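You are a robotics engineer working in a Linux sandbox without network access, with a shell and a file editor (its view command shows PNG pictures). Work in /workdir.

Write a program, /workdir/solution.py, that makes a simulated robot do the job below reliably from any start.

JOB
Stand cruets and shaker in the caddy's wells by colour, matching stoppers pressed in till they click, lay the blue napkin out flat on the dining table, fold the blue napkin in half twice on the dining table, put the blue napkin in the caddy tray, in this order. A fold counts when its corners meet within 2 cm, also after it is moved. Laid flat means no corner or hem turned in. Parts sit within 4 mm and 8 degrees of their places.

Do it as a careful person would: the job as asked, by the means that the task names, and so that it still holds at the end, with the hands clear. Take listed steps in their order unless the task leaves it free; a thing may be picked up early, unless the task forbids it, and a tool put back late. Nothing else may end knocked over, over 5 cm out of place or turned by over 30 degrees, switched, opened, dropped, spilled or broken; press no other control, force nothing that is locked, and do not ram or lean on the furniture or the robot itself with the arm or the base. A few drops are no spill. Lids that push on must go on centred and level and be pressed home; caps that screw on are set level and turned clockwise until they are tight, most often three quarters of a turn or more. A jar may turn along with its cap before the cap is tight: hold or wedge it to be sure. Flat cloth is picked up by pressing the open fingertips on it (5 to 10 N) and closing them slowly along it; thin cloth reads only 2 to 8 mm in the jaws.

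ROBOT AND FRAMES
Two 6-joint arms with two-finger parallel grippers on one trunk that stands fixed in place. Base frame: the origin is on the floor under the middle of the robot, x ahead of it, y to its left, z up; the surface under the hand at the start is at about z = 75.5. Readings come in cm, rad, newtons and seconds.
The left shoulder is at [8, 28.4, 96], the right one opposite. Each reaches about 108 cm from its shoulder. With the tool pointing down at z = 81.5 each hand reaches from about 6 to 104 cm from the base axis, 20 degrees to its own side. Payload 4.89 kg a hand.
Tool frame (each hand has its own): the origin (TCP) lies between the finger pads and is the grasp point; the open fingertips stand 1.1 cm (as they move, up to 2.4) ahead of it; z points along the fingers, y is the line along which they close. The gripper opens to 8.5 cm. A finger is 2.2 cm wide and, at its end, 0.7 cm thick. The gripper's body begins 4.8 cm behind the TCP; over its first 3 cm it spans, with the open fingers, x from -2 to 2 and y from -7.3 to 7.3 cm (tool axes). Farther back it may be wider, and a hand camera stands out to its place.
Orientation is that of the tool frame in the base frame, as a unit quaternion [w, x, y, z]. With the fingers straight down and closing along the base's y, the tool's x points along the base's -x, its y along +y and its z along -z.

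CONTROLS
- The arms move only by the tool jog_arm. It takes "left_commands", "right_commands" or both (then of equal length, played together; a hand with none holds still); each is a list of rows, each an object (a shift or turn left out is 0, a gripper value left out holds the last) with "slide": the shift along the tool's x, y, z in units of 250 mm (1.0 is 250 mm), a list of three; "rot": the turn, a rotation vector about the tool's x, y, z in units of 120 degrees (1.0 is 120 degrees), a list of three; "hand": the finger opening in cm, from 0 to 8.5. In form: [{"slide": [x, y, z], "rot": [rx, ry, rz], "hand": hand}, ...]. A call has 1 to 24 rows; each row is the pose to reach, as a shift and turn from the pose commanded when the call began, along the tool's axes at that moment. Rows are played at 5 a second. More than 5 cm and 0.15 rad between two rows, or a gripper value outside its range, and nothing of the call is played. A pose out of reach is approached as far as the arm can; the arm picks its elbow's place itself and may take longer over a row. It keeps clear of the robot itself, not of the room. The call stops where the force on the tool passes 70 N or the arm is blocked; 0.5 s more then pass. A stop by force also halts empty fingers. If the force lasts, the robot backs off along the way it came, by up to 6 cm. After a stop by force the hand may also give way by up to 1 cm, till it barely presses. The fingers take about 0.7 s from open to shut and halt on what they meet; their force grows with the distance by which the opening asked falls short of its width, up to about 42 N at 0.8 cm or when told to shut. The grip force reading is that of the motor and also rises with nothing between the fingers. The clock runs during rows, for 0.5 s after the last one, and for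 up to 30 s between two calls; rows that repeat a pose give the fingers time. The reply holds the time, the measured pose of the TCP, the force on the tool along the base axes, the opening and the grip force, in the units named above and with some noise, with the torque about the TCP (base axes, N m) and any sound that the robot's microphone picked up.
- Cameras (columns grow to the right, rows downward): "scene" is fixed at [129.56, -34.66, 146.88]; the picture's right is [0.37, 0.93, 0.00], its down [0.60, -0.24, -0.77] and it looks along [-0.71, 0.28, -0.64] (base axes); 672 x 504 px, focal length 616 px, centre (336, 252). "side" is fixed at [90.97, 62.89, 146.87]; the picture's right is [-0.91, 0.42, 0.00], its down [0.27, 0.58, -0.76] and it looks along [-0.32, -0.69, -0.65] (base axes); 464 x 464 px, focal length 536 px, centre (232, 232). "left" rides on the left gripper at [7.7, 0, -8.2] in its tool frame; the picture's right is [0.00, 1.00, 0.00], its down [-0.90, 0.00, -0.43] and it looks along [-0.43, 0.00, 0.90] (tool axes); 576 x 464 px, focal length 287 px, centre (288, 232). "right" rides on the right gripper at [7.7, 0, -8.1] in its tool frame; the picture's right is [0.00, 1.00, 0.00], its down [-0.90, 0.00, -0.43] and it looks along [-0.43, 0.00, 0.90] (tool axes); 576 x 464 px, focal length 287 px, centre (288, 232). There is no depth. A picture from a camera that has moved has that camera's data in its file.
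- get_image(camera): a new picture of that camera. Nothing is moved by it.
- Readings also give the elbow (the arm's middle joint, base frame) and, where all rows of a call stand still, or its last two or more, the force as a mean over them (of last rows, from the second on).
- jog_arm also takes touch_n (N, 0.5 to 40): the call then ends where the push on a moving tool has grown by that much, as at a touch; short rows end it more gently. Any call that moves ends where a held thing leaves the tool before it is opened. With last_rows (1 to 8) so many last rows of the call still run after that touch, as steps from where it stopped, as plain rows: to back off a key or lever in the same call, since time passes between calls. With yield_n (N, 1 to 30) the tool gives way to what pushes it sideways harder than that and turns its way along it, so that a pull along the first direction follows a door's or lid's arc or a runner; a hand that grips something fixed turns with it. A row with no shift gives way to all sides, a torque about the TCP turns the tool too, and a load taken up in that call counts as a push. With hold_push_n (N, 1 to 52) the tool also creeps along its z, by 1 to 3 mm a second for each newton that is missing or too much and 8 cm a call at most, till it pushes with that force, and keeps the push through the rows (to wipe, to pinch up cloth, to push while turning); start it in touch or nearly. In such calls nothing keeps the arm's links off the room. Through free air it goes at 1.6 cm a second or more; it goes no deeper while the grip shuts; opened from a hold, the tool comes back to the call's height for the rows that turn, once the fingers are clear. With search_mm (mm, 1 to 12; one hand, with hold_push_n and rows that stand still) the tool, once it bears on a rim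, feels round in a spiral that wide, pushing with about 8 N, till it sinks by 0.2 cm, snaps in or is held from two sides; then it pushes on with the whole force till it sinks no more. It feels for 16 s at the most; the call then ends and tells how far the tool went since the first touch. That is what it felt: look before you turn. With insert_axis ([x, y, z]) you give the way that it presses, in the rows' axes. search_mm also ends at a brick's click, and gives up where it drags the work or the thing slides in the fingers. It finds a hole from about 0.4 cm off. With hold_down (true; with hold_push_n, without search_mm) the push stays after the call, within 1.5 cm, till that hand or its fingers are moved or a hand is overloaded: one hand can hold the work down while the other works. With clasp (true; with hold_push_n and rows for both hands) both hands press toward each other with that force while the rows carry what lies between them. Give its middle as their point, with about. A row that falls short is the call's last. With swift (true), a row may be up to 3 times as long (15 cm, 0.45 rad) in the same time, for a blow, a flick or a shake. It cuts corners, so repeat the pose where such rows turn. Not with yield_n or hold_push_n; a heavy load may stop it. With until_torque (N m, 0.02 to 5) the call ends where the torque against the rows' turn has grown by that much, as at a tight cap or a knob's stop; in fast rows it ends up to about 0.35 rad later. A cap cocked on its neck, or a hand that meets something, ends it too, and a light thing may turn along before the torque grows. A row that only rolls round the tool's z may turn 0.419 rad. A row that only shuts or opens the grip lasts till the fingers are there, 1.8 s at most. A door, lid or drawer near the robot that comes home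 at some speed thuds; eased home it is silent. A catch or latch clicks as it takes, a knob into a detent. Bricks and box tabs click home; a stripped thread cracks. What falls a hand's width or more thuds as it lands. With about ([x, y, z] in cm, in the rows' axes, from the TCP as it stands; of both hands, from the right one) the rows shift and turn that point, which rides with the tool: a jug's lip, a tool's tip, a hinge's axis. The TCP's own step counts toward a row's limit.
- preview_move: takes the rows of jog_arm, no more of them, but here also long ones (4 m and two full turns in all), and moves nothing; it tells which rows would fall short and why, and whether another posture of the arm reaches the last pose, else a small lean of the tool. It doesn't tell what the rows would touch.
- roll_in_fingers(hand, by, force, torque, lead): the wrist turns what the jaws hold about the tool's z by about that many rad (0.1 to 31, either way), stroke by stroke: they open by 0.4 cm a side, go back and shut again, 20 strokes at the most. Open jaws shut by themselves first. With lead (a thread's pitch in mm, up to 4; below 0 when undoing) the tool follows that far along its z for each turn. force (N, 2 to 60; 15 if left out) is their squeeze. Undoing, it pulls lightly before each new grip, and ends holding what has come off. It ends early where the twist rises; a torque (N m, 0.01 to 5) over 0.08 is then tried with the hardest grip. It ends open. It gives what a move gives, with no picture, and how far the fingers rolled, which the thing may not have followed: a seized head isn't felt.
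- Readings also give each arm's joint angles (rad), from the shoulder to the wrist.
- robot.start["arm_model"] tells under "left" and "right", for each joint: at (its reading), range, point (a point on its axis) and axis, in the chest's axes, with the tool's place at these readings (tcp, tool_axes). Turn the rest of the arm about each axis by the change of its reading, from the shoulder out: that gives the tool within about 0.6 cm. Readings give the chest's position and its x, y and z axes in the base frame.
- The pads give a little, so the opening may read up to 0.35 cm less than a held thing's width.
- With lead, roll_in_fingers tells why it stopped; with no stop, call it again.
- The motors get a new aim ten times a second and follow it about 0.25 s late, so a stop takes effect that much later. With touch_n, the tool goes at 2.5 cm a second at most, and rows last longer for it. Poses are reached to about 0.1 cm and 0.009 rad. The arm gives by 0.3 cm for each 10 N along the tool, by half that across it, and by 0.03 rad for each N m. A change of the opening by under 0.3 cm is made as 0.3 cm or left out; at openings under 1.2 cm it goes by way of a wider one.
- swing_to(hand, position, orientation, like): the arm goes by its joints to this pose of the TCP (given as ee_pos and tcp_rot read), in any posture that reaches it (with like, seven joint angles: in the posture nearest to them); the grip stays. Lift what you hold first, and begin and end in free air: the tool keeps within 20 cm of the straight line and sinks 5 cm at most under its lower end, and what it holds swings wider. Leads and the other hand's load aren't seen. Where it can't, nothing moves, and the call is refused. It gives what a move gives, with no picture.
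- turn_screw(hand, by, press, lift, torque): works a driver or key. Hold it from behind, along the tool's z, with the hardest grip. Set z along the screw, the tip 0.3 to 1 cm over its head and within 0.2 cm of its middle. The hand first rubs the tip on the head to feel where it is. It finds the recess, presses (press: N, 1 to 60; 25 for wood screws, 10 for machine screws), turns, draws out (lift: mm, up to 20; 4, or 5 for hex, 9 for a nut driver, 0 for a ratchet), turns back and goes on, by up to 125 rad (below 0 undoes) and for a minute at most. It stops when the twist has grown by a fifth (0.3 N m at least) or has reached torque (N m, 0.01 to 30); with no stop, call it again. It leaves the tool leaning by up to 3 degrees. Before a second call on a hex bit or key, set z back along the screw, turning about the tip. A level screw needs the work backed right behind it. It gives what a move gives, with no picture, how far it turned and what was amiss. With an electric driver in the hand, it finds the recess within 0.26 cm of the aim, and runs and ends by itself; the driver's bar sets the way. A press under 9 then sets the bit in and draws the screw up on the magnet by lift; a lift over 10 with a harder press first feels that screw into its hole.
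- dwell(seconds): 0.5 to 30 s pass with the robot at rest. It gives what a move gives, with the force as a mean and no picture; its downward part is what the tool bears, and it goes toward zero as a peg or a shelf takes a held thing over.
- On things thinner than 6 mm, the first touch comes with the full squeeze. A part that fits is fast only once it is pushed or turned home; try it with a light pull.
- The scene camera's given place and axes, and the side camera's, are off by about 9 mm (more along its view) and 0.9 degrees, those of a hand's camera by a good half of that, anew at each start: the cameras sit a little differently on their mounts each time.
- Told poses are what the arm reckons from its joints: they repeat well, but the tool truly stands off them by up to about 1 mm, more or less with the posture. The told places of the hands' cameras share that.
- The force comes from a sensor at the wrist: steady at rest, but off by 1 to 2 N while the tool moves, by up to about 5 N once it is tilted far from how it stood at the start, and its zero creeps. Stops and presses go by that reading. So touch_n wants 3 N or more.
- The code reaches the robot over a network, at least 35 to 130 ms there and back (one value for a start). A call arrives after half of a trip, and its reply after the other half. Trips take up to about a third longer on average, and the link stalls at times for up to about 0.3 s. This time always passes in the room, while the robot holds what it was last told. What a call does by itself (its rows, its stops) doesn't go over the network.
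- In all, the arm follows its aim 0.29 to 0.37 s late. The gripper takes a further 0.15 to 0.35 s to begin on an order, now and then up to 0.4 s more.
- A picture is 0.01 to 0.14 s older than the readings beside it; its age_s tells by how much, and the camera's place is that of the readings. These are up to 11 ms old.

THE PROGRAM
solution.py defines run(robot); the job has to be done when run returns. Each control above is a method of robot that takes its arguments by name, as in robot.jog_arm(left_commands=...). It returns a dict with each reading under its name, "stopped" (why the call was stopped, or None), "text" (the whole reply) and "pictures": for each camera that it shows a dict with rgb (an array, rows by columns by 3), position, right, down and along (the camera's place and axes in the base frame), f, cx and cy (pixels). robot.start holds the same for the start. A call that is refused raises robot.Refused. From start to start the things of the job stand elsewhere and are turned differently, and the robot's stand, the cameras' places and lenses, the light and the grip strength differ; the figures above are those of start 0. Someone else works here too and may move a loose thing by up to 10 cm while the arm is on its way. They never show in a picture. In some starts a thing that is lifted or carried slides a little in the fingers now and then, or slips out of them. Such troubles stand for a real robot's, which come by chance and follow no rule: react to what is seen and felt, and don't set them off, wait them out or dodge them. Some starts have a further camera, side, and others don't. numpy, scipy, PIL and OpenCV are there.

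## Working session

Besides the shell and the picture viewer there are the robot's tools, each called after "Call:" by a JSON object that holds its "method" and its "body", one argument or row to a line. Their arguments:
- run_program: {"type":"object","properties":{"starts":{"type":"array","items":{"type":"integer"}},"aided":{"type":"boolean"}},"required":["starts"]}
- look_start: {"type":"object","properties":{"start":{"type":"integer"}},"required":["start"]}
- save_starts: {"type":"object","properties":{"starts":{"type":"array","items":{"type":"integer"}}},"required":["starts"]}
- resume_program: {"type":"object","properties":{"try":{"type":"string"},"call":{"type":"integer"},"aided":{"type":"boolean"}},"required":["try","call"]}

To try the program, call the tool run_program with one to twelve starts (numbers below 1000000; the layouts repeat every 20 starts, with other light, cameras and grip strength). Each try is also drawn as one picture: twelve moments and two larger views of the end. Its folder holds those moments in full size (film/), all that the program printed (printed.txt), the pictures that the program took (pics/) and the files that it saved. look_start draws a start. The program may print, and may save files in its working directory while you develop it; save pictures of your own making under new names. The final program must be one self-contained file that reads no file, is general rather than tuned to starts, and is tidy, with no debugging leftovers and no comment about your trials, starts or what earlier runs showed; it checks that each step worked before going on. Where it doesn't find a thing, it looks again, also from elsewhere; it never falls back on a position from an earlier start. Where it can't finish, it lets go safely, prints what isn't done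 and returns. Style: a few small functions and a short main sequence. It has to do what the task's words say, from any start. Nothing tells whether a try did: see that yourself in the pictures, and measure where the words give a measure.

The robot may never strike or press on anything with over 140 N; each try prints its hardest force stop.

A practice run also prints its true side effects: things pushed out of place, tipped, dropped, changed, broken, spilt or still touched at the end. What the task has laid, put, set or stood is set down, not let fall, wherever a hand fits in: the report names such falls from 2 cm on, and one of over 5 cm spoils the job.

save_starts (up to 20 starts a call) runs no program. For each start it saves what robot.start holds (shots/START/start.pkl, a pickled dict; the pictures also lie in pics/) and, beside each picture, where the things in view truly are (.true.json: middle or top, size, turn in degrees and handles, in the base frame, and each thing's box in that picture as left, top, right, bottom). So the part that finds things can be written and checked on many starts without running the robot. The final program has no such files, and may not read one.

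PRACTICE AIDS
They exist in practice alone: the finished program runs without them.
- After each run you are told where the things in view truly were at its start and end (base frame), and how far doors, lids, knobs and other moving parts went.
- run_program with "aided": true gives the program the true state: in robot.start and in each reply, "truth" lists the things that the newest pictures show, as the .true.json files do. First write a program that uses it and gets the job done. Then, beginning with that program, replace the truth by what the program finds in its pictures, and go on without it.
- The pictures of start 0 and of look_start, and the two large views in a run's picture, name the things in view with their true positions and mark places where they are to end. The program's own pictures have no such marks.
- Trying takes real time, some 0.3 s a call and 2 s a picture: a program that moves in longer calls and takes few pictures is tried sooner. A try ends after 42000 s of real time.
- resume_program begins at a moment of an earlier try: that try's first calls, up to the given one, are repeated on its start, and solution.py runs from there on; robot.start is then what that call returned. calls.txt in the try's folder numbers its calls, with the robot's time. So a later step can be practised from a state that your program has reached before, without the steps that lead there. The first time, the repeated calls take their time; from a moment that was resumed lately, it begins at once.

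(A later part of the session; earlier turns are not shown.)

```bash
        return xy[0] > table.edge and min(box.gap(xy) for box in taken) > 1

    return find(bot, partial(spot_part, part, table.floor, allowed), part.name, height, near)
EOF
cat > src/d_parts.py <<'EOF'


# ---- Cruets, shaker and stoppers ----

def free_spot(table):
    """A place that both hands reach with the tool upright, well clear of the things and of the table's edge."""
    places = grid((table.caddy.xy + table.drying_tray.xy) / 2, 24, 1).reshape(-1, 2)
    places = places[(length(places - ARM_BASE['left']) < 87) & (length(places - ARM_BASE['right']) < 80)]
    room = np.min([box.gap(places) for box in table.obstacles()], 0)
    inland = places[:, 0] - table.edge
    return places[np.argmax(np.minimum(np.minimum(room, 6), inland - 5) + 0.1 * inland)]


def free_yaw(table, xy, opening, liked):
    """The yaw nearest to the liked one at which the open fingers have room on both sides of a place."""
    yaws = np.arange(-135, 136, 15)
    fingers = xy + np.multiply.outer((-1, 1), (opening / 2 + 0.7) * unit(yaws + 90).T)
    room = np.min([abs(box.gap(fingers)) for box in table.obstacles()], (0, 1))
    return yaws[np.argmax(np.minimum(room, 2.2) - abs(yaws - liked) / 500)]


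def jaws_for(part):
    return 2 * radius_of(part.shape) + 2.2


def grasp(bot, hand, part, xy, z, yaw, lean=UPRIGHT):
    """Comes down on a part with care and shuts the fingers on it."""
    bot.go(hand, Aim(xy, max(z + 6, 11), yaw, lean, jaws_for(part)))
    bot.go(hand, Aim(z=z), touch_n=5)
    require(bot.height(hand) < z + 1.5, f'the fingers met something above the {part.name}')
    bot.go(hand, Aim(grip=SHUT))
    require(1 < bot.opening(hand) < 2 * radius_of(part.shape) + 0.4, f'the {part.name} is not in the fingers')


def pick(bot, table, hand, part, sighting, yaw, hold):
    """Grasps a part from above with the fingertips so high over what it rests on."""
    grasp(bot, hand, part, thick_end(part, sighting), table.floor(sighting.xy) + hold, yaw)


def thick_end(part, sighting):
    """Where a part is grasped: its middle, but a lying stopper's head."""
    return sighting.xy + 0.35 * unit(sighting.heading) * (part.shape is STOPPER and sighting.tilt % 180 > 0)


def carry(bot, table, hand, route, yaw, hold, girth=2.6):
    """Takes what a hand holds along a route, just high enough to clear the things on it."""
    stops = [bot.place(hand), *route]
    way = np.vstack([np.linspace(a, b, int(length(b - a) / 2) + 2) for a, b in zip(stops, stops[1:])])
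    tops = maximum_filter1d(np.max([box.top * (box.gap(way) < girth) for box in table.obstacles()], 0), 3)
    yaws = np.interp(range(len(way)), (0, len(way) - 1), (bot.posture(hand)[3], yaw))
    bot.go(hand, *(Aim(xy, top + hold + 3.2, turn, grip=SHUT) for xy, top, turn in zip(way, tops, yaws)), step=2.2)
    require(bot.opening(hand) > 1, 'what the hand carried has slipped out')


def open_and_rise(bot, hand, opening):
    bot.go(hand, Aim(grip=opening))
    bot.go(hand, Aim(z=max(bot.height(hand) + 3, 13)))


def set_down(bot, hand, part):
    """Lowers a part till it stands and lets go of it."""
    bot.go(hand, Aim(z=0.1, grip=SHUT), step=0.3, touch_n=3)
    open_and_rise(bot, hand, jaws_for(part))


def shift(bot, table, hand, part, sighting):
    """Brings a part to a free spot; one that lies is turned so that its top points away from the robot."""
    if sighting.tilt % 180:
        yaw = sighting.heading if abs(sighting.heading) <= 135 else wrapped(sighting.heading, 180)
        end_yaw, hold, girth = np.clip(wrapped(yaw - sighting.heading), -135, 135), 0.3, 4.8
    else:
        yaw = end_yaw = free_yaw(table, sighting.xy, jaws_for(part), 0)
        hold, girth = 0.4 if part.shape is STOPPER else 1.6, 2.6
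    pick(bot, table, hand, part, sighting, yaw, hold)
    carry(bot, table, hand, [free_spot(table)], end_yaw, hold, girth)
    set_down(bot, hand, part)


def tip_up(bot, part, sighting):
    """Grasps a lying part with the tool leaning over its top, and leans the tool back till the part stands."""
    way, turn = unit(sighting.heading), min(sighting.tilt, 90)
    low = 0.2 + 1.1 * unit(0.55 * turn)[1]
    grasp(bot, 'right', part, thick_end(part, sighting) - 0.3 * way, low, sighting.heading, 0.55 * turn * way)
    bot.go('right', Aim(z=height_of(part.shape) / 2 + 3, grip=SHUT), Aim(lean=-0.45 * turn * way, grip=SHUT), step=2)
    set_down(bot, 'right', part)


def lower_into(bot, xy, seat, margin):
    """Lowers the right hand to a seat, feeling round for the hole if it stops short; returns whether it got in."""
    bot.go('right', Aim(xy, grip=SHUT))
    bot.go('right', Aim(z=seat - 0.6, grip=SHUT), step=0.3, touch_n=4)
    if bot.height('right') > seat + margin:
        bot.go('right', Aim(), Aim(), hold_push_n=8, search_mm=4)
    return seat - 0.5 < bot.height('right') < seat + margin and bot.opening('right') > 1


def press_home(bot):
    """Presses harder and harder till the stopper clicks."""
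    for push in (15, 25, 35, 50):
        if 'snap' not in bot.heard:
            bot.go('right', *[Aim()] * 4, hold_push_n=push)
    bot.go('right', Aim(z=bot.height('right') - 0.03 * min(-bot.force('right')[2], 0)))


def seat(bot, table, part, sighting):
    """Stands a bottle in its well or presses a stopper into its cruet; if it does not go in, it is put back."""
    stopper, yaw = part.shape is STOPPER, wrapped(table.caddy.heading + 45, 180) - 135
    hold = 1.0 if stopper else RIM - FLOOR + 0.4
    pick(bot, table, 'right', part, sighting, free_yaw(table, sighting.xy, jaws_for(part), yaw), hold)
    carry(bot, table, 'right', [table.well(part) - 7 * unit(table.caddy.heading), table.well(part)], yaw, hold)
    if follow_caddy(bot, table) > 1:
        carry(bot, table, 'right', [table.well(part)], yaw, hold)
        follow_caddy(bot, table)
    bot.heard = ''
    if stopper:
        score, mouth = find_circles(bot.view('right'), table.well(part), FLOOR + height_of(CRUET), CRUET.rims, 0.7)
        done = score > 0.15 and lower_into(bot, mouth, FLOOR + height_of(CRUET) - 0.8 + hold, 0.5)
    else:
        _, well = find_circles(bot.view('right'), table.well(part), RIM, RING, 0.2)
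        done = lower_into(bot, well, FLOOR + hold, 1.5)
    if not done:
        carry(bot, table, 'right', [free_spot(table)], yaw, hold + 1)
        set_down(bot, 'right', part)
        return
    if stopper:
        press_home(bot)
    open_and_rise(bot, 'right', 2 * radius_of(part.shape) + 1.4)
    table.seated.append(part)


def advance(bot, table, hand, part, sighting):
    """The next move on a part's way from wherever and however it rests to its seat."""
    clear = min(box.gap(sighting.xy) for box in table.obstacles()) > 3
    if hand == 'right' and sighting.tilt == 0:
        seat(bot, table, part, sighting)
    elif hand == 'right' and clear and abs(sighting.heading) <= 30:
        tip_up(bot, part, sighting)
    else:
        shift(bot, table, hand, part, sighting)


def bring_home(bot, table, part):
    near = table.loose.pop(part).xy
    for _ in range(14):
        sighting = locate(bot, table, part, near)
        hand = hand_for(sighting.xy)
        try:
            advance(bot, table, hand, part, sighting)
        except Trouble:
            free_hand(bot, hand)
        if part in table.seated:
            return
        near = bot.place(hand)
    raise Trouble(f'the {part.name} could not be seated')


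def free_hand(bot, hand):
    """After a mishap: sets down what the hand may still hold, opens it and lifts it clear."""
    bot.wait(1.5)
    if bot.state[hand + '_grip_force'] > 15 and bot.opening(hand) > 1:
        bot.go(hand, Aim(z=0.1), touch_n=3)
    open_and_rise(bot, hand, min(bot.opening(hand) + 2, OPEN))


def fill_wells(bot, table):
    for parts in (BOTTLES, STOPPERS):
        for part in sorted(parts, key=lambda each: length(table.loose[each].xy - table.caddy.xy)):
            bring_home(bot, table, part)
EOF
cat > src/e_cloth.py <<'EOF'


# ---- Laying the napkin out flat ----

NAPKIN = 29.5
DIAGONAL = NAPKIN * np.sqrt(2)

Corner = namedtuple('Corner', 'score xy inward')
Bite = namedtuple('Bite', 'xy yaw opening')


def see_napkin(bot, table, height=40):
    table.napkin = find(bot, spot_napkin, 'napkin', height, table.napkin.xy)
    return table.napkin.outline


def napkin_site(table):
    """The middle of the free stretch of the table between the caddy and the drying tray."""
    ys = np.linspace(table.caddy.xy[1], table.drying_tray.xy[1], 150)
    cover = grid((table.edge + 18, 0), NAPKIN / 2, 1).reshape(-1, 2) * (1, 1)
    room = [min(box.gap(cover + (0, y)).min() for box in table.holders()) for y in ys]
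    return np.array([table.edge + 20, ys[np.argmax(room)]])


def sharp_corners(outline):
    """The outline's tips in their order, scored by how much they look like a corner of the cloth."""
    def legs(reach):
        return ((np.roll(outline, turn, 0) - outline) @ [1, 1j] for turn in (-reach, reach))

    (ahead, behind), (near_ahead, near_behind) = legs(30), legs(10)
    wide, narrow = (np.angle(b / a, deg=True) % 360 for a, b in ((ahead, behind), (near_ahead, near_behind)))
    straight = ramp(np.minimum(abs(ahead), abs(behind)), 2.3, 2.85)
    scores = 0.05 + straight * np.exp(-((wide - 88) / 35) ** 2) * ramp(narrow, 145, 115)
    tips = np.flatnonzero((narrow == minimum_filter1d(narrow, 40, mode='wrap')) & (narrow < 165))
    return [Corner(scores[k], outline[k], np.angle(ahead[k], deg=True) + wide[k] / 2) for k in tips]


def best_hem(outline):
    """For each hand a tip: the likeliest ends of a hem that runs across, else the best tip alone."""
    corners = sharp_corners(outline)
    best = max(corners, key=lambda corner: corner.score)
    choices = [(0.03, {hand_for(best.xy): best})]
    for k, first in enumerate(corners):
        between = 0
        for second in corners[k + 1:] + corners[:k]:
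            hem = second.xy - first.xy
            fits = ramp(length(hem), 18, 23) * ramp(length(hem), 35, 31) * ramp(abs(hem[1]) / length(hem), 0.5, 0.8)
            ends = dict(zip(HANDS, (second, first) if hem[1] > 0 else (first, second)))
            choices.append((first.score * second.score * (1.1 - between) * fits, ends))
            between = max(between, second.score)
    return max(choices, key=lambda choice: choice[0])[1]


def corners_of(outline):
    """The near right, near left, far left and far right corner."""
    return outline[np.argmax(box_of(outline).inner(outline) @ [[-1, -1, 1, 1], [-1, 1, 1, -1]], 0)]


def flaw(outline, side):
    """How far an outline is from a square with this side, at the worst place."""
    box = box_of(outline)
    corners = box.outer(box.half * [(1, 1), (1, -1), (-1, 1), (-1, -1)])
    blunt = length(outline - corners[:, None]).min(1).max() / 1.4
    return max(abs(2 * box.half - side).max(), -box.gap(outline).min(), blunt)


def touch_down(bot, bites):
    park(bot, *set(HANDS) - set(bites))
    bot.move({hand: [Aim(z=max(bot.height(hand), 12)), Aim(bite.xy, 12, bite.yaw, UPRIGHT, bite.opening), Aim(z=5)]
              for hand, bite in bites.items()})
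    for hand, bite in bites.items():
        require(bot.go(hand, Aim(z=-0.6 - setback(bite.opening)), step=0.4, touch_n=4), 'a hand found no table')


def gather(bot, bites, push):
    """Presses the open fingertips on the cloth and closes them slowly along it."""
    touch_down(bot, bites)
    bot.move({hand: [Aim(bite.xy, bot.height(hand) + setback(bite.opening) - setback(grip), grip=grip)
                     for grip in (bite.opening, *np.linspace(bite.opening, 1.3, int(1.5 * bite.opening)), SHUT, SHUT)]
              for hand, bite in bites.items()}, hold_push_n=push)


def holding(bot, hands):
    return all(0.1 < bot.opening(hand) < 1.5 for hand in hands)


def spread_back(bot, ways, opening):
    """Opens the fingers on the table so that the outer one draws the gathered cloth out flat, and lifts them."""
    grips = (SHUT, SHUT, *np.arange(1.3, opening, 0.7), *[opening] * 4)
    bot.move({hand: [Aim(bot.place(hand) + way * grip / 2, grip=grip) for grip in grips] for hand, way in ways.items()},
             step=0.8, hold_push_n=4)
    bot.move({hand: [Aim(z=12)] for hand in ways}, step=2)


def trail_down(bot, ends, heading, drop, travel, lean=UPRIGHT, floor=0):
    """Lays hanging cloth down by drawing it along the heading; the fingertips stop over the ends."""
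    course = ((0, drop + 2), (0.3, 0.85 * drop), (0.6, 0.5 * drop), (0.82, 0.18 * drop), (0.92, 1),
              (1, 0.3 + length(lean) / 60))
    paths = {hand: [Aim(end + (part - 1) * travel * unit(heading), floor + height, lean=lean) for part, height in course]
             for hand, end in ends.items()}
    bot.move({hand: path[:1] for hand, path in paths.items()}, step=2.5)
    bot.move({hand: path[1:] for hand, path in paths.items()}, step=1.8)


def pull_taut(bot):
    """Moves the hands apart till the hem between them is just taut; returns how far apart they are."""
    def pull():
        bot.wait(0.5)
        return (bot.force('right') - bot.force('left'))[1] / 2

    slack, middle = pull(), (bot.place('left') + bot.place('right')) / 2
    bot.move({hand: [Aim(middle + (0, 15 * SIDE[hand]))] for hand in HANDS}, step=0.25, touch_n=3)
    return length(bot.place('left') - bot.place('right')) - np.clip(pull() - slack - 0.5, 0, 6) / 5


def shake_out(bot, outline, site, opening):
    """Lifts the napkin by the ends of a hem or by one corner, lets it hang open and trails it down on the site."""
    corners = best_hem(outline)
    ahead = 1 if np.mean([corner.xy[0] for corner in corners.values()]) > outline[:, 0].mean() else -1
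    outward = {hand: bearing((ahead, SIDE[hand])) for hand in corners}
    bites, yaws = {}, {}
    for hand, corner in corners.items():
        turn = wrapped(outward[hand] + 180 - corner.inward)
        yaws[hand] = wrapped(corner.inward + turn / 2 + 90, 180) + turn / 2
        bites[hand] = Bite(corner.xy + (opening / 2 + 1) * unit(corner.inward), yaws[hand] - turn, opening)
    gather(bot, bites, 7)
    if not holding(bot, bites):
        return spread_back(bot, {hand: -unit(corner.inward) for hand, corner in corners.items()}, opening)
    paired = len(bites) == 2
    heading, size = (90 - 90 * ahead, NAPKIN) if paired else (*outward.values(), 0.95 * DIAGONAL)
    start = site - (size / 2 - 3) * unit(heading)
    bot.move({hand: [Aim(z=12), Aim(start + (0, 9.5 * paired * SIDE[hand]), size + 1.7, yaws[hand])] for hand in bites},
             step=2.5)
    span = pull_taut(bot) if paired and holding(bot, bites) else 19 * paired
    ends = {hand: site + (size / 2 - 4.5) * unit(heading) + (0, SIDE[hand] * span / 2) for hand in bites}
    trail_down(bot, ends, heading, size - 3, size)
    spread_back(bot, {hand: unit(outward[hand]) for hand in bites}, opening + 0.4)


def stretch(bot, corners):
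    """Draws opposite corners apart with the fingertips till the diagonals have their length."""
    for left, right in sorted((corners[[1, 3]], corners[[2, 0]]), key=lambda pair: length(pair[0] - pair[1])):
        way, slack = unit(bearing(left - right)), DIAGONAL - length(left - right)
        if slack < 0.4:
            continue
        tips = {'left': left - 1.3 * way, 'right': right + 1.3 * way}
        touch_down(bot, {hand: Bite(tip, wrapped(bearing(way), 180), SHUT) for hand, tip in tips.items()})
        bot.move({hand: [Aim(), Aim(tip + SIDE[hand] * way * slack / 2), Aim()] for hand, tip in tips.items()},
                 step=0.4, hold_push_n=4)
        bot.move({hand: [Aim(z=6)] for hand in HANDS}, step=2)


def lay_flat(bot, table):
    """Shakes out and stretches the napkin till it lies on the free table as a square."""
    flaws, shakes = [], 0
    while shakes < 9:
        outline, site = see_napkin(bot, table), napkin_site(table)
        spread = area(outline) / NAPKIN ** 2
        free = min(box.gap(outline).min() for box in table.holders()) > -0.3 and outline[:, 0].min() > table.edge
        flaws.append(flaw(outline, NAPKIN))
        if free and spread > 0.97 and flaws[-1] < 0.75:
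            return
        if free and spread > 0.85 and len(flaws) < 6 and (len(flaws) < 3 or flaws[-1] < flaws[-2] - 0.15):
            stretch(bot, corners_of(outline))
        else:
            shake_out(bot, outline, site, 4 if shakes % 3 == 0 and spread < 0.5 else 5.5)
            flaws, shakes = [], shakes + 1
    raise Trouble('the napkin does not lie flat')


# ---- Folding and stowing the napkin ----
#
# Fingertips that gather on top of folded cloth leave the lower layers behind. So the first fold
# ends with the hems just over the table's edge, where a finger can scoop up all layers at once.

def let_go(bot, hand, opening):
    """Opens the fingers a little and draws them off the cloth along their length."""
    bot.go(hand, Aim(grip=opening), Aim())
    back = bot.position(hand) + bot.rotation(hand).apply([0, 0, -4])
    bot.go(hand, Aim(back[:2], back[2]), Aim(z=13, lean=UPRIGHT), step=2)


def scoop(bot, edge, y):
    """Brings the right hand's lower finger up under the overhanging hems and shuts the upper one on them."""
    def lower_tip(x, z, grip=7):
        x, z = (edge + x, z) + grip / 2 * unit(42) + setback(grip) * unit(-48)
        return Aim((x, y), z, 90, (-42, 0), grip)

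    bot.go('right', lower_tip(-5, 8), lower_tip(-4, 0), lower_tip(-3, -3.5), step=3)
    bot.go('right', lower_tip(-0.15, -3.5), lower_tip(-0.15, -0.5), lower_tip(0.3, 0.45), step=0.7)
    bot.go('right', *(lower_tip(0.3, 0.45, grip) for grip in (*np.linspace(6.3, 1.3, 8), SHUT, SHUT)))


def fold_once(bot, table):
    """Lifts the napkin by its middle line, so that the halves hang together, and lays it along the table's edge.

    The left hand keeps its end of the fold.
    """
    site, corners = napkin_site(table), corners_of(table.napkin.outline)
    ends = {'left': corners[[1, 2]].mean(0) + (0.05, 0), 'right': corners[[0, 3]].mean(0) + (0.3, 0)}
    across = bearing(ends['left'] - ends['right'])
    gather(bot, {hand: Bite(end - 2 * SIDE[hand] * unit(across), across - 90 - 90 * SIDE[hand], 4)
                 for hand, end in ends.items()}, 13)
    require(holding(bot, HANDS), 'the middle of the napkin was not picked up')
    ys = {hand: site[1] + SIDE[hand] * length(bot.place('left') - bot.place('right')) / 2 for hand in HANDS}
    bot.move({hand: [Aim(z=16.7), Aim((table.edge + 10, y), yaw=-90 * SIDE[hand])] for hand, y in ys.items()}, step=2)
    require(holding(bot, HANDS), 'the napkin slipped')
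    trail_down(bot, {hand: np.array([table.edge + 12.7, y]) for hand, y in ys.items()}, 0, 12.7, 17, (30, 0))
    let_go(bot, 'right', 2.5)
    middle = np.array([table.edge + 5, site[1]])
    table.napkin = spot_napkin(look(bot, 'right', middle, 30), middle, 5) or table.napkin
    hem = corners_of(table.napkin.outline)[:2]
    require(abs(length(hem[1] - hem[0]) - NAPKIN) < 1.2 and abs(hem[:, 0] - table.edge + 0.6).max() < 1,
            'the first fold does not lie along the edge')


def fold_again(bot, table):
    """Rolls the left end of the strip over onto the right one, with a hand at each of its corners."""
    right, left = corners_of(table.napkin.outline)[:2, 1]
    scoop(bot, table.edge, left - 2.3)
    require(holding(bot, HANDS), 'the end of the strip was not picked up')

    def aim(hand, part):
        x, y, z = bot.position(hand)
        roll = min(part / 0.85, 1)
        x -= 0.4 * part + 0.7 * SIDE[hand] * np.sin(np.pi * roll)
        z += np.interp(part, (0, 0.2, 0.4, 0.7, 1), (0, 5.4, 7.2, 5.4, 0.7))
        return Aim((x, y + part * (left + right + 0.3 - 2 * y)), z, SIDE[hand] * (180 * roll - 90), grip=SHUT)

    bot.move({hand: [aim(hand, part) for part in np.arange(1, 11) / 10] for hand in HANDS}, step=1.5)
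    bot.go('right', Aim(z=bot.height('right') + 0.3, grip=1.3), Aim(), Aim(bot.place('right') - (5, 0)), Aim(z=13), step=1)
    let_go(bot, 'left', 2.5)


def fold_twice(bot, table):
    fold_once(bot, table)
    fold_again(bot, table)
    require(flaw(see_napkin(bot, table, 28), NAPKIN / 2 + 0.4) < 1.5, 'the corners of the folds do not meet')


def stow(bot, table):
    """Carries the folded napkin by its corners, tilted so that it hangs flat, and trails it into the caddy's tray."""
    scoop(bot, table.edge, corners_of(table.napkin.outline)[0, 1] + 3.3)
    require(holding(bot, ['right']), 'the folded napkin was not picked up')
    tilt, start = TILT[0], bot.place('right')
    bot.go('right', Aim(start + (2, 0), 4.5), Aim(start + (8, 3), 13), Aim(start + (11, 4), 21, 90 + tilt, tilt * unit(90 + tilt)),
           step=2)
    bot.go('right', Aim(table.caddy.outer((2, 0))), step=2.5)
    follow_caddy(bot, table)
    heading = wrapped(table.caddy.heading, 90) + tilt
    end = Box(table.caddy.xy, heading - tilt).outer((-6, -4.2))
    bot.go('right', Aim(yaw=heading + 90))
    trail_down(bot, {'right': end}, heading + 180, 16, 14.5, tilt * unit(heading + 90) - 10 * unit(heading), FLOOR + 0.5)
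    let_go(bot, 'right', 1.3)
    table.napkin = table.napkin._replace(xy=table.caddy.xy)
    outline = see_napkin(bot, table, 28)
    require(table.caddy.gap(outline).max() < 0 and flaw(outline, NAPKIN / 2 + 0.4) < 3, 'the napkin is not neatly in the tray')


def drop_cloth(bot, table):
    """After a mishap: lays down what the hands still hold of the napkin, well away from the table's edge."""
    hands = [hand for hand in HANDS if holding(bot, [hand])]
    for hand in set(HANDS) - set(hands):
        open_and_rise(bot, hand, min(bot.opening(hand) + 2, OPEN))
    if len(hands) == 1:
        park(bot, *set(HANDS) - set(hands))
    if hands:
        offset = napkin_site(table) + (5, 0) - np.mean([bot.place(hand) for hand in hands], 0)
        bot.move({hand: [Aim(z=max(bot.height(hand), 6)), Aim(bot.place(hand) + offset), Aim(z=1.5)] for hand in hands}, step=2)
    for hand in hands:
        let_go(bot, hand, 3)


TILT = [25]
EOF
cat > src/f_main.py <<'EOF'


# ---- The job ----

def retried(times, attempt, recover):
    """Makes attempts till one works, recovering after each that does not."""
    for left in reversed(range(times)):
        try:
            return attempt()
        except Trouble:
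            recover()
            if not left:
                raise


def run(robot):
    bot = Bot(robot)
    steps = ['bottles in their wells and stoppered', 'napkin laid flat', 'napkin folded twice', 'napkin in the caddy']
    done = 0

    def napkin_steps():
        nonlocal done
        for done, step in enumerate((lay_flat, fold_twice, stow), 1):
            step(bot, table)

    try:
        table = retried(3, partial(survey, bot), partial(park, bot, *HANDS))
        fill_wells(bot, table)
        retried(6, napkin_steps, partial(drop_cloth, bot, table))
    except Trouble as trouble:
        print(f'Stopped because {trouble}. Not done: {"; ".join(steps[done:])}.')
    park(bot, *HANDS)
EOF
cat > dev/hook.py <<'EOF'


import pickle as _pk, functools as _ft
LOG=[]; TAG=['']; B=[None]
def note(*a): print('%4d'%B[0].robot.n,*[np.round(x,2).tolist() if isinstance(x,(np.ndarray,float,np.floating)) else x for x in a],file=open('notes.txt','a'))
class Count:
    def __init__(s,r): s.r=r; s.n=0
    def __getattr__(s,k):
        a=getattr(s.r,k)
        if k in('start','Refused'): return a
        def f(**o):
            s.n+=1; rep=a(**o)
            if rep.get('stopped') and 'changed' not in rep['stopped']: note('STOP',rep['stopped'][:90],rep['left_ee_pos'],rep['right_ee_pos'])
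            if rep.get('heard') and 'snap' not in rep['heard']: note('HEARD',rep['heard'])
            return rep
        return f
_init=Bot.__init__
def _i(self,r): _init(self,Count(r)); B[0]=self
Bot.__init__=_i
_view=Bot.view
def _logview(self,camera):
    v=_view(self,camera); p=dict(v.picture,cam=camera,tag=TAG[0],truth=self.state.get('truth'),mount=self.mount[camera].copy(),t=self.state['t'],n=self.robot.n)
    if camera in HANDS: p['posture']=self.posture(camera); p['w']=self.opening(camera)
    LOG.append(p); return v
Bot.view=_logview
def pic(cam,tag): t=TAG[0]; TAG[0]=tag; v=B[0].view(cam); TAG[0]=t; return v
def truth(n): return next((t for t in B[0].state.get('truth') or [] if t['name']==n),None)
def dump(): _pk.dump(LOG,open('log.pkl','wb'))
def wrap(name,before=None,after=None,tag=None):
    f=globals()[name]
    def g(*a,**k):
        t=TAG[0]
        if tag: TAG[0]=tag(*a,**k) if callable(tag) else tag
        try:
            if before: before(*a,**k)
            r=f(*a,**k)
            if after: after(r,*a,**k)
            return r
        finally: TAG[0]=t
    globals()[name]=g
_ti=Trouble.__init__
def _t(self,m): _ti(self,m); note('TROUBLE',m[:110])
Trouble.__init__=_t
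def gaps(tag):
    t=truth('blue napkin')
    if not t: return
    K=np.array(t['own_corners']); D=length(K[:,None]-K)
    if np.sort(D.ravel())[7]>12: return note('  ',tag,'open',t['lies_open'],'diag',D[0,2],D[1,3])
    if D.max()>20:
        K=K[np.argsort(K[:,1])]; return note('  ',tag,'R',K[:2].ravel()-np.tile([TB[0].edge,0,75.5],2),'L',K[2:].ravel()-np.tile([TB[0].edge,0,75.5],2))
    note('  ',tag,'MAX %.1f'%D.max(),(K-K.mean(0)).round(1)[:,:2].tolist(),'x',K[:,0].mean()-TB[0].edge,'top',t['top_z'])
def err(name,xy):
    t=truth(name); return None if t is None else (np.round(xy-t['centre'][:2],2).tolist(),t['tilt'])
TB=[None]
wrap('survey',tag='survey',after=lambda r,b:(TB.__setitem__(0,r),note('survey t',b.state['t'],'edge',r.edge,r.caddy[:2],r.drying_tray[:3],{k:v[1] for k,v in r.wells.items()})))
wrap('fit_mount',after=lambda r,*a:note('mount',r[0][:3],r[1]))
wrap('locate',tag=lambda b,t,p,*a:'loc '+p.name)
wrap('advance',tag=lambda b,t,h,p,s:'adv '+p.name,before=lambda b,t,h,p,s:note(p.name,h,'%.2f'%s.score,s.xy,s.tilt,s.heading,err(p.name,s.xy)))
wrap('lower_into',after=lambda r,b,xy,z,m:note('   in',r,b.height('right')-z,b.place('right')-xy,b.heard))
wrap('press_home',after=lambda r,b:note('   press',b.heard))
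wrap('see_napkin',tag=lambda b,t,h=40:'flat' if h==40 else 'quarter',after=lambda o,b,t,h=40:(note('nap t',round(b.state['t']),'area',area(o)/NAPKIN**2,'flaw',flaw(o,NAPKIN if h==40 else NAPKIN/2+.4),2*box_of(o).half,box_of(o).xy),gaps('true')))
wrap('gather',after=lambda r,b,q,p:note('   gather',[(h[0],x.xy.round().tolist(),b.opening(h)) for h,x in q.items()]))
wrap('scoop',before=lambda b,e,y:gaps('pre'),after=lambda r,b,e,y:(pic('right','scoop'),note('   scoop',b.opening('right'),b.force('right')),gaps('post')))
wrap('fold_once',tag='strip'); wrap('stow',tag='stow')
_run=run
def run(robot):
    try: _run(robot)
    finally: dump()
EOF
cat > dev/mk.sh <<'EOF'
cd /workdir; cat src/[a-y]_*.py dev/hook.py "${@}" > solution.py; python -m py_compile solution.py
EOF
sh dev/mk.sh; time python dev/mock.py 0; cat /tmp/mock/notes.txt | head -30
```

```text
0 [85.0, -5.0, 75.5] 90.0 [-18.5, 2.1, 1.9] 0.33 | 1 [85.0, 0.0, 75.5] 90.0 [-18.5, 2.1, 1.9] 0.33 | 2 [95.0, -5.0, 75.5] 90.0 [-18.5, 2.1, 1.9] 0.33 | 3 [85.0, -5.0, 75.5] 90.0 [-18.5, 2.1, 1.9] 0.33 | 4 [85.0, -5.0, 75.5] 90.0 [-18.5, 2.1, 1.9] 0.33 | 5 [85.0, -10.0, 75.5] 90.0 [-18.5, 2.1, 1.9] 0.33 | 6 [85.0, -5.0, 75.5] 90.0 [-18.5, 2.1, 1.9] 0.33 | 7 [90.0, 0.0, 75.5] 90.0 [-18.5, 2.1, 1.9] 0.33 | 8 [95.0, -10.0, 75.5] 90.0 [-18.5, 2.1, 1.9] 0.33 | 9 [85.0, -15.0, 75.5] 90.0 [-18.5, 2.1, 1.9] 0.33 | 10 [85.0, -5.0, 75.5] 90.0 [-18.5, 2.1, 1.9] 0.33 | 11 [85.0, 0.0, 75.5] 90.0 [-18.5, 2.1, 1.9] 0.33 | 12 [90.0, 5.0, 75.5] 90.0 [-18.5, 2.1, 1.9] 0.33 | 13 [85.0, -15.0, 75.5] 90.0 [-18.5, 2.2, 1.9] 0.33 | 14 [85.0, -5.0, 75.5] 90.0 [-18.5, 2.1, 1.9] 0.33 | 15 [85.0, -15.0, 75.5] 90.0 [-18.5, 2.2, 1.9] 0.33 | 16 [85.0, -10.0, 75.5] 90.0 [-18.5, 2.2, 1.9] 0.33 | 17 [85.0, -5.0, 75.5] 90.0 [-18.5, 2.1, 1.9] 0.33 | 18 [85.0, 5.0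, 75.5] 90.0 [-18.5, 2.1, 1.9] 0.33 | 19 [85.0, -5.0, 75.5] 90.0 [-18.5, 2.1, 1.9] 0.33 | Stopped because the table's edge was not felt. Not done: bottles in their wells and stoppered; napkin laid flat; napkin folded twice; napkin in the caddy.
mock ok 71 calls
  24 TROUBLE the table's edge was not felt
  47 TROUBLE the table's edge was not felt
  70 TROUBLE the table's edge was not felt
real	0m22.282s
user	0m20.867s
sys	0m0.590s
```

```bash
cd /workdir && ls && wc -l src/*.py dev/hook.py && cat src/a_base.py
```

```text
__pycache__
dev
pics
runs
shots
solution.py
src
src_old
start0
  227 src/a_base.py
  230 src/b_find.py
  164 src/c_survey.py
  168 src/d_parts.py
  274 src/e_cloth.py
   32 src/f_main.py
   68 dev/hook.py
 1163 total
"""Fills the caddy's wells, stoppers the cruets, then lays out, folds and stows the napkin.

Lengths are in cm and angles in degrees. Heights count from the table top, and a hand's place
is that of its shut fingertips.
"""
from collections import namedtuple
from functools import partial

import cv2
import numpy as np
from scipy.ndimage import gaussian_filter1d, maximum_filter1d, minimum_filter1d
from scipy.optimize import least_squares, linear_sum_assignment
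from scipy.spatial.transform import Rotation

# ---- The robot and its cameras ----

TABLE_Z = 75.5
TIP = 2.3
HANDS = ('left', 'right')
SIDE = {'left': 1, 'right': -1}
ARM_BASE = {'left': np.array([6.0, 42.0]), 'right': np.array([6.0, -42.0])}
OPEN, SHUT = 8.5, 0.0
UPRIGHT = (0, 0)
BLANK = (120, 65, 35)

Aim = namedtuple('Aim', 'xy z yaw lean grip', defaults=[None] * 5)


class Trouble(Exception):
    """A step did not work out."""


def require(condition, complaint):
    if not condition:
        raise Trouble(complaint)


def unit(degrees):
    return np.array([np.cos(np.radians(degrees)), np.sin(np.radians(degrees))])


def bearing(v):
    return np.degrees(np.arctan2(v[1], v[0]))


def length(v):
    return np.linalg.norm(v, axis=-1)


def wrapped(degrees, period=360):
    return (degrees + period / 2) % period - period / 2


def ramp(values, zero, one):
    return np.clip((values - zero) / (one - zero), 0, 1)


def at_height(xy, z):
    xy = np.asarray(xy, float)
    return np.concatenate([xy, np.full(xy.shape[:-1] + (1,), z)], -1)


def grid(centre, half, cell):
    offsets = np.arange(-round(half / cell), round(half / cell) + 1) * cell
    return np.asarray(centre) + np.stack(np.meshgrid(offsets, offsets, indexing='ij'), -1)


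class Box(namedtuple('Box', 'xy heading half top', defaults=[(0, 0), 0])):
    """A rectangle on the table, with its own axes and its height."""

    def outer(self, local):
        return self.xy + np.asarray(local) @ [unit(self.heading), unit(self.heading + 90)]

    def inner(self, xy):
        return (np.asarray(xy) - self.xy) @ [unit(-self.heading), unit(90 - self.heading)]

    def gap(self, xy):
        """How far places lie outside of it; inside, this is below zero."""
        over = abs(self.inner(xy)) - self.half
        return length(np.maximum(over, 0)) + np.minimum(over.max(-1), 0)


def setback(opening):
    """How far the fingertips draw back as they open."""
    return TIP - np.interp(opening, [0, 2.5, 4, 6, 8.5], [2.38, 2.37, 2.26, 1.89, 1.07])


def tool_rotation(yaw, lean):
    """The tool points down, turned by yaw, with its top tipped toward lean."""
    tipped = Rotation.from_rotvec([-lean[1], lean[0], 0], degrees=True)
    return tipped * Rotation.from_euler('yz', [180, yaw], degrees=True)


def stooped(hand, pose):
    """The pose with the tool leaning toward its arm as far as it takes to reach it."""
    pose = pose.copy()
    for _ in range(40):
        wrist = pose[:3] + tool_rotation(0, pose[4:]).apply([0, 0, -26.5])
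        inward = ARM_BASE[hand] - wrist[:2]
        if np.hypot(length(inward) - 10.7, wrist[2] - 20.5) < 80.5:
            break
        pose[4:] += unit(bearing(inward))
    return pose


class Bot:
    """The robot with its latest readings and the corrections of its hand cameras."""

    def __init__(self, robot):
        self.robot = robot
        self.state = dict(robot.start)
        self.mount = {camera: np.zeros(6) for camera in (*HANDS, 'scene')}
        self.heard = ''

    def rotation(self, hand):
        return Rotation.from_quat(np.roll(self.state[hand + '_tcp_rot'], -1))

    def position(self, hand):
        return self.state[hand + '_ee_pos'] + self.rotation(hand).apply([0, 0, TIP]) - (0, 0, TABLE_Z)

    def place(self, hand):
        return self.position(hand)[:2]

    def height(self, hand):
        return self.position(hand)[2]

    def opening(self, hand):
        return self.state[hand + '_grip_width']

    def force(self, hand):
        return np.array(self.state[hand + '_ft_force'], float)

    def posture(self, hand):
        """x, y, z, yaw and lean of a tool, the yaw within the wrist's range."""
        rotation = self.rotation(hand)
        up = rotation.apply([0, 0, -1])
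        lean = unit(bearing(up)) * np.degrees(np.arctan2(length(up[:2]), up[2]))
        yaw = -(tool_rotation(0, lean).inv() * rotation).as_euler('zyx', degrees=True)[0]
        return np.r_[self.position(hand), wrapped(yaw + 30 * SIDE[hand]) - 30 * SIDE[hand], lean]

    def row(self, hand, pose, grip):
        back = self.rotation(hand).inv()
        turn = back * tool_rotation(pose[3], pose[4:])
        slide = back.apply(pose[:3] - self.position(hand)) + (0, 0, TIP) - turn.apply([0, 0, TIP])
        row = {'slide': (slide / 25).tolist(), 'rot': (turn.as_rotvec(degrees=True) / 120).tolist()}
        return row if grip is None else {**row, 'hand': float(grip)}

    def steps(self, paths, step):
        """Cuts the hands' ways from aim to aim into poses and grips that they play together."""
        last = {hand: self.posture(hand) for hand in paths}
        goals = {hand: pose.copy() for hand, pose in last.items()}
        steps = {hand: [] for hand in paths}
        for aims in zip(*paths.values()):
            for goal, aim in zip(goals.values(), aims):
                for part, value in zip((slice(2), 2, 3, slice(4, 6)), aim):
                    goal[part] = goal[part] if value is None else value
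            legs = {hand: stooped(hand, goals[hand]) - last[hand] for hand in paths}
            count = int(max(max(length(leg[:3]) / step, (abs(leg[3]) + length(leg[4:])) / 7.5)
                            for leg in legs.values())) + 1
            for hand, aim in zip(paths, aims):
                steps[hand] += [(last[hand] + legs[hand] * (k + 1) / count, aim.grip) for k in range(count)]
                last[hand] = last[hand] + legs[hand]
        return steps

    def move(self, paths, step=4.0, **options):
        """Takes each hand through its aims; returns whether a touch or a press ended that early."""
        steps = self.steps(paths, step)
        for first in range(0, len(next(iter(steps.values()))), 24):
            played = {hand: steps[hand][first:first + 24] for hand in paths}
            rows = {hand + '_commands': [self.row(hand, *each) for each in played[hand]] for hand in paths}
            try:
                reply = self.robot.jog_arm(**rows, **options)
            except self.robot.Refused as refusal:
                raise Trouble(f'a move was refused: {refusal}')
            self.state.update(reply)
            self.heard += reply.get('heard') or ''
            if reply['stopped']:
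                require(options and 'left the tool' not in reply['stopped'], reply['stopped'])
                return True
            lag = max(length(self.position(hand) - played[hand][-1][0][:3]) for hand in paths)
            require(lag < 2 or 'hold_push_n' in options, 'an arm did not get to where it was sent')
        return False

    def go(self, hand, *aims, **options):
        return self.move({hand: aims}, **options)

    def wait(self, seconds):
        self.state.update(self.robot.dwell(seconds=seconds))

    def view(self, camera):
        reply = self.robot.get_image(camera=camera)
        self.state.update(reply)
        view = View(reply['pictures'][camera], self.mount[camera])
        if camera in HANDS:
            view.hide_fingers(self.position(camera), self.rotation(camera), self.opening(camera))
        return view


class View:
    """A picture and its camera, corrected by a shift and a turn in the camera's own axes."""

    def __init__(self, picture, mount):
        self.picture, self.rgb, self.masked = picture, picture['rgb'], picture['rgb'].copy()
        axes = np.array([picture['right'], picture['down'], picture['along']], float).T
        self.eye = picture['position'] + axes @ mount[:3] - (0, 0, TABLE_Z)
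        self.axes = axes @ Rotation.from_rotvec(mount[3:]).as_matrix()
        self.f, self.centre = picture['f'], np.array([picture['cx'], picture['cy']]) - 0.5

    def hide_fingers(self, position, rotation, opening):
        """Paints over the camera's own hand in the masked copy of the picture."""
        gap, tip = opening / 2 - 0.3, 0.3 - setback(opening)
        for side in (1, -1):
            box = [(x, side * y, z) for x in (-1.6, 1.6)
                   for y, z in ((gap, tip), (gap + 1.8, tip), (gap + 3.5, -3.8), (8, -6.3), (min(gap, 2), -6.3))]
            cv2.fillConvexPoly(self.masked, cv2.convexHull(np.int32(self.pixels(position + rotation.apply(box)))), BLANK)

    def pixels(self, points):
        local = (points - self.eye) @ self.axes
        return self.centre + self.f * local[..., :2] / np.maximum(local[..., 2:], 1e-3)

    def on_plane(self, pixels, z):
        rays = at_height((pixels - self.centre) / self.f, 1.0) @ self.axes.T
        return (self.eye + rays * (z - self.eye[2]) / rays[..., 2:])[..., :2]

    def sample(self, points, image=None):
        u, v = np.moveaxis(self.pixels(points).astype(np.float32), -1, 0)
        return cv2.remap(self.rgb if image is None else image, u, v, cv2.INTER_LINEAR, borderValue=BLANK)
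```

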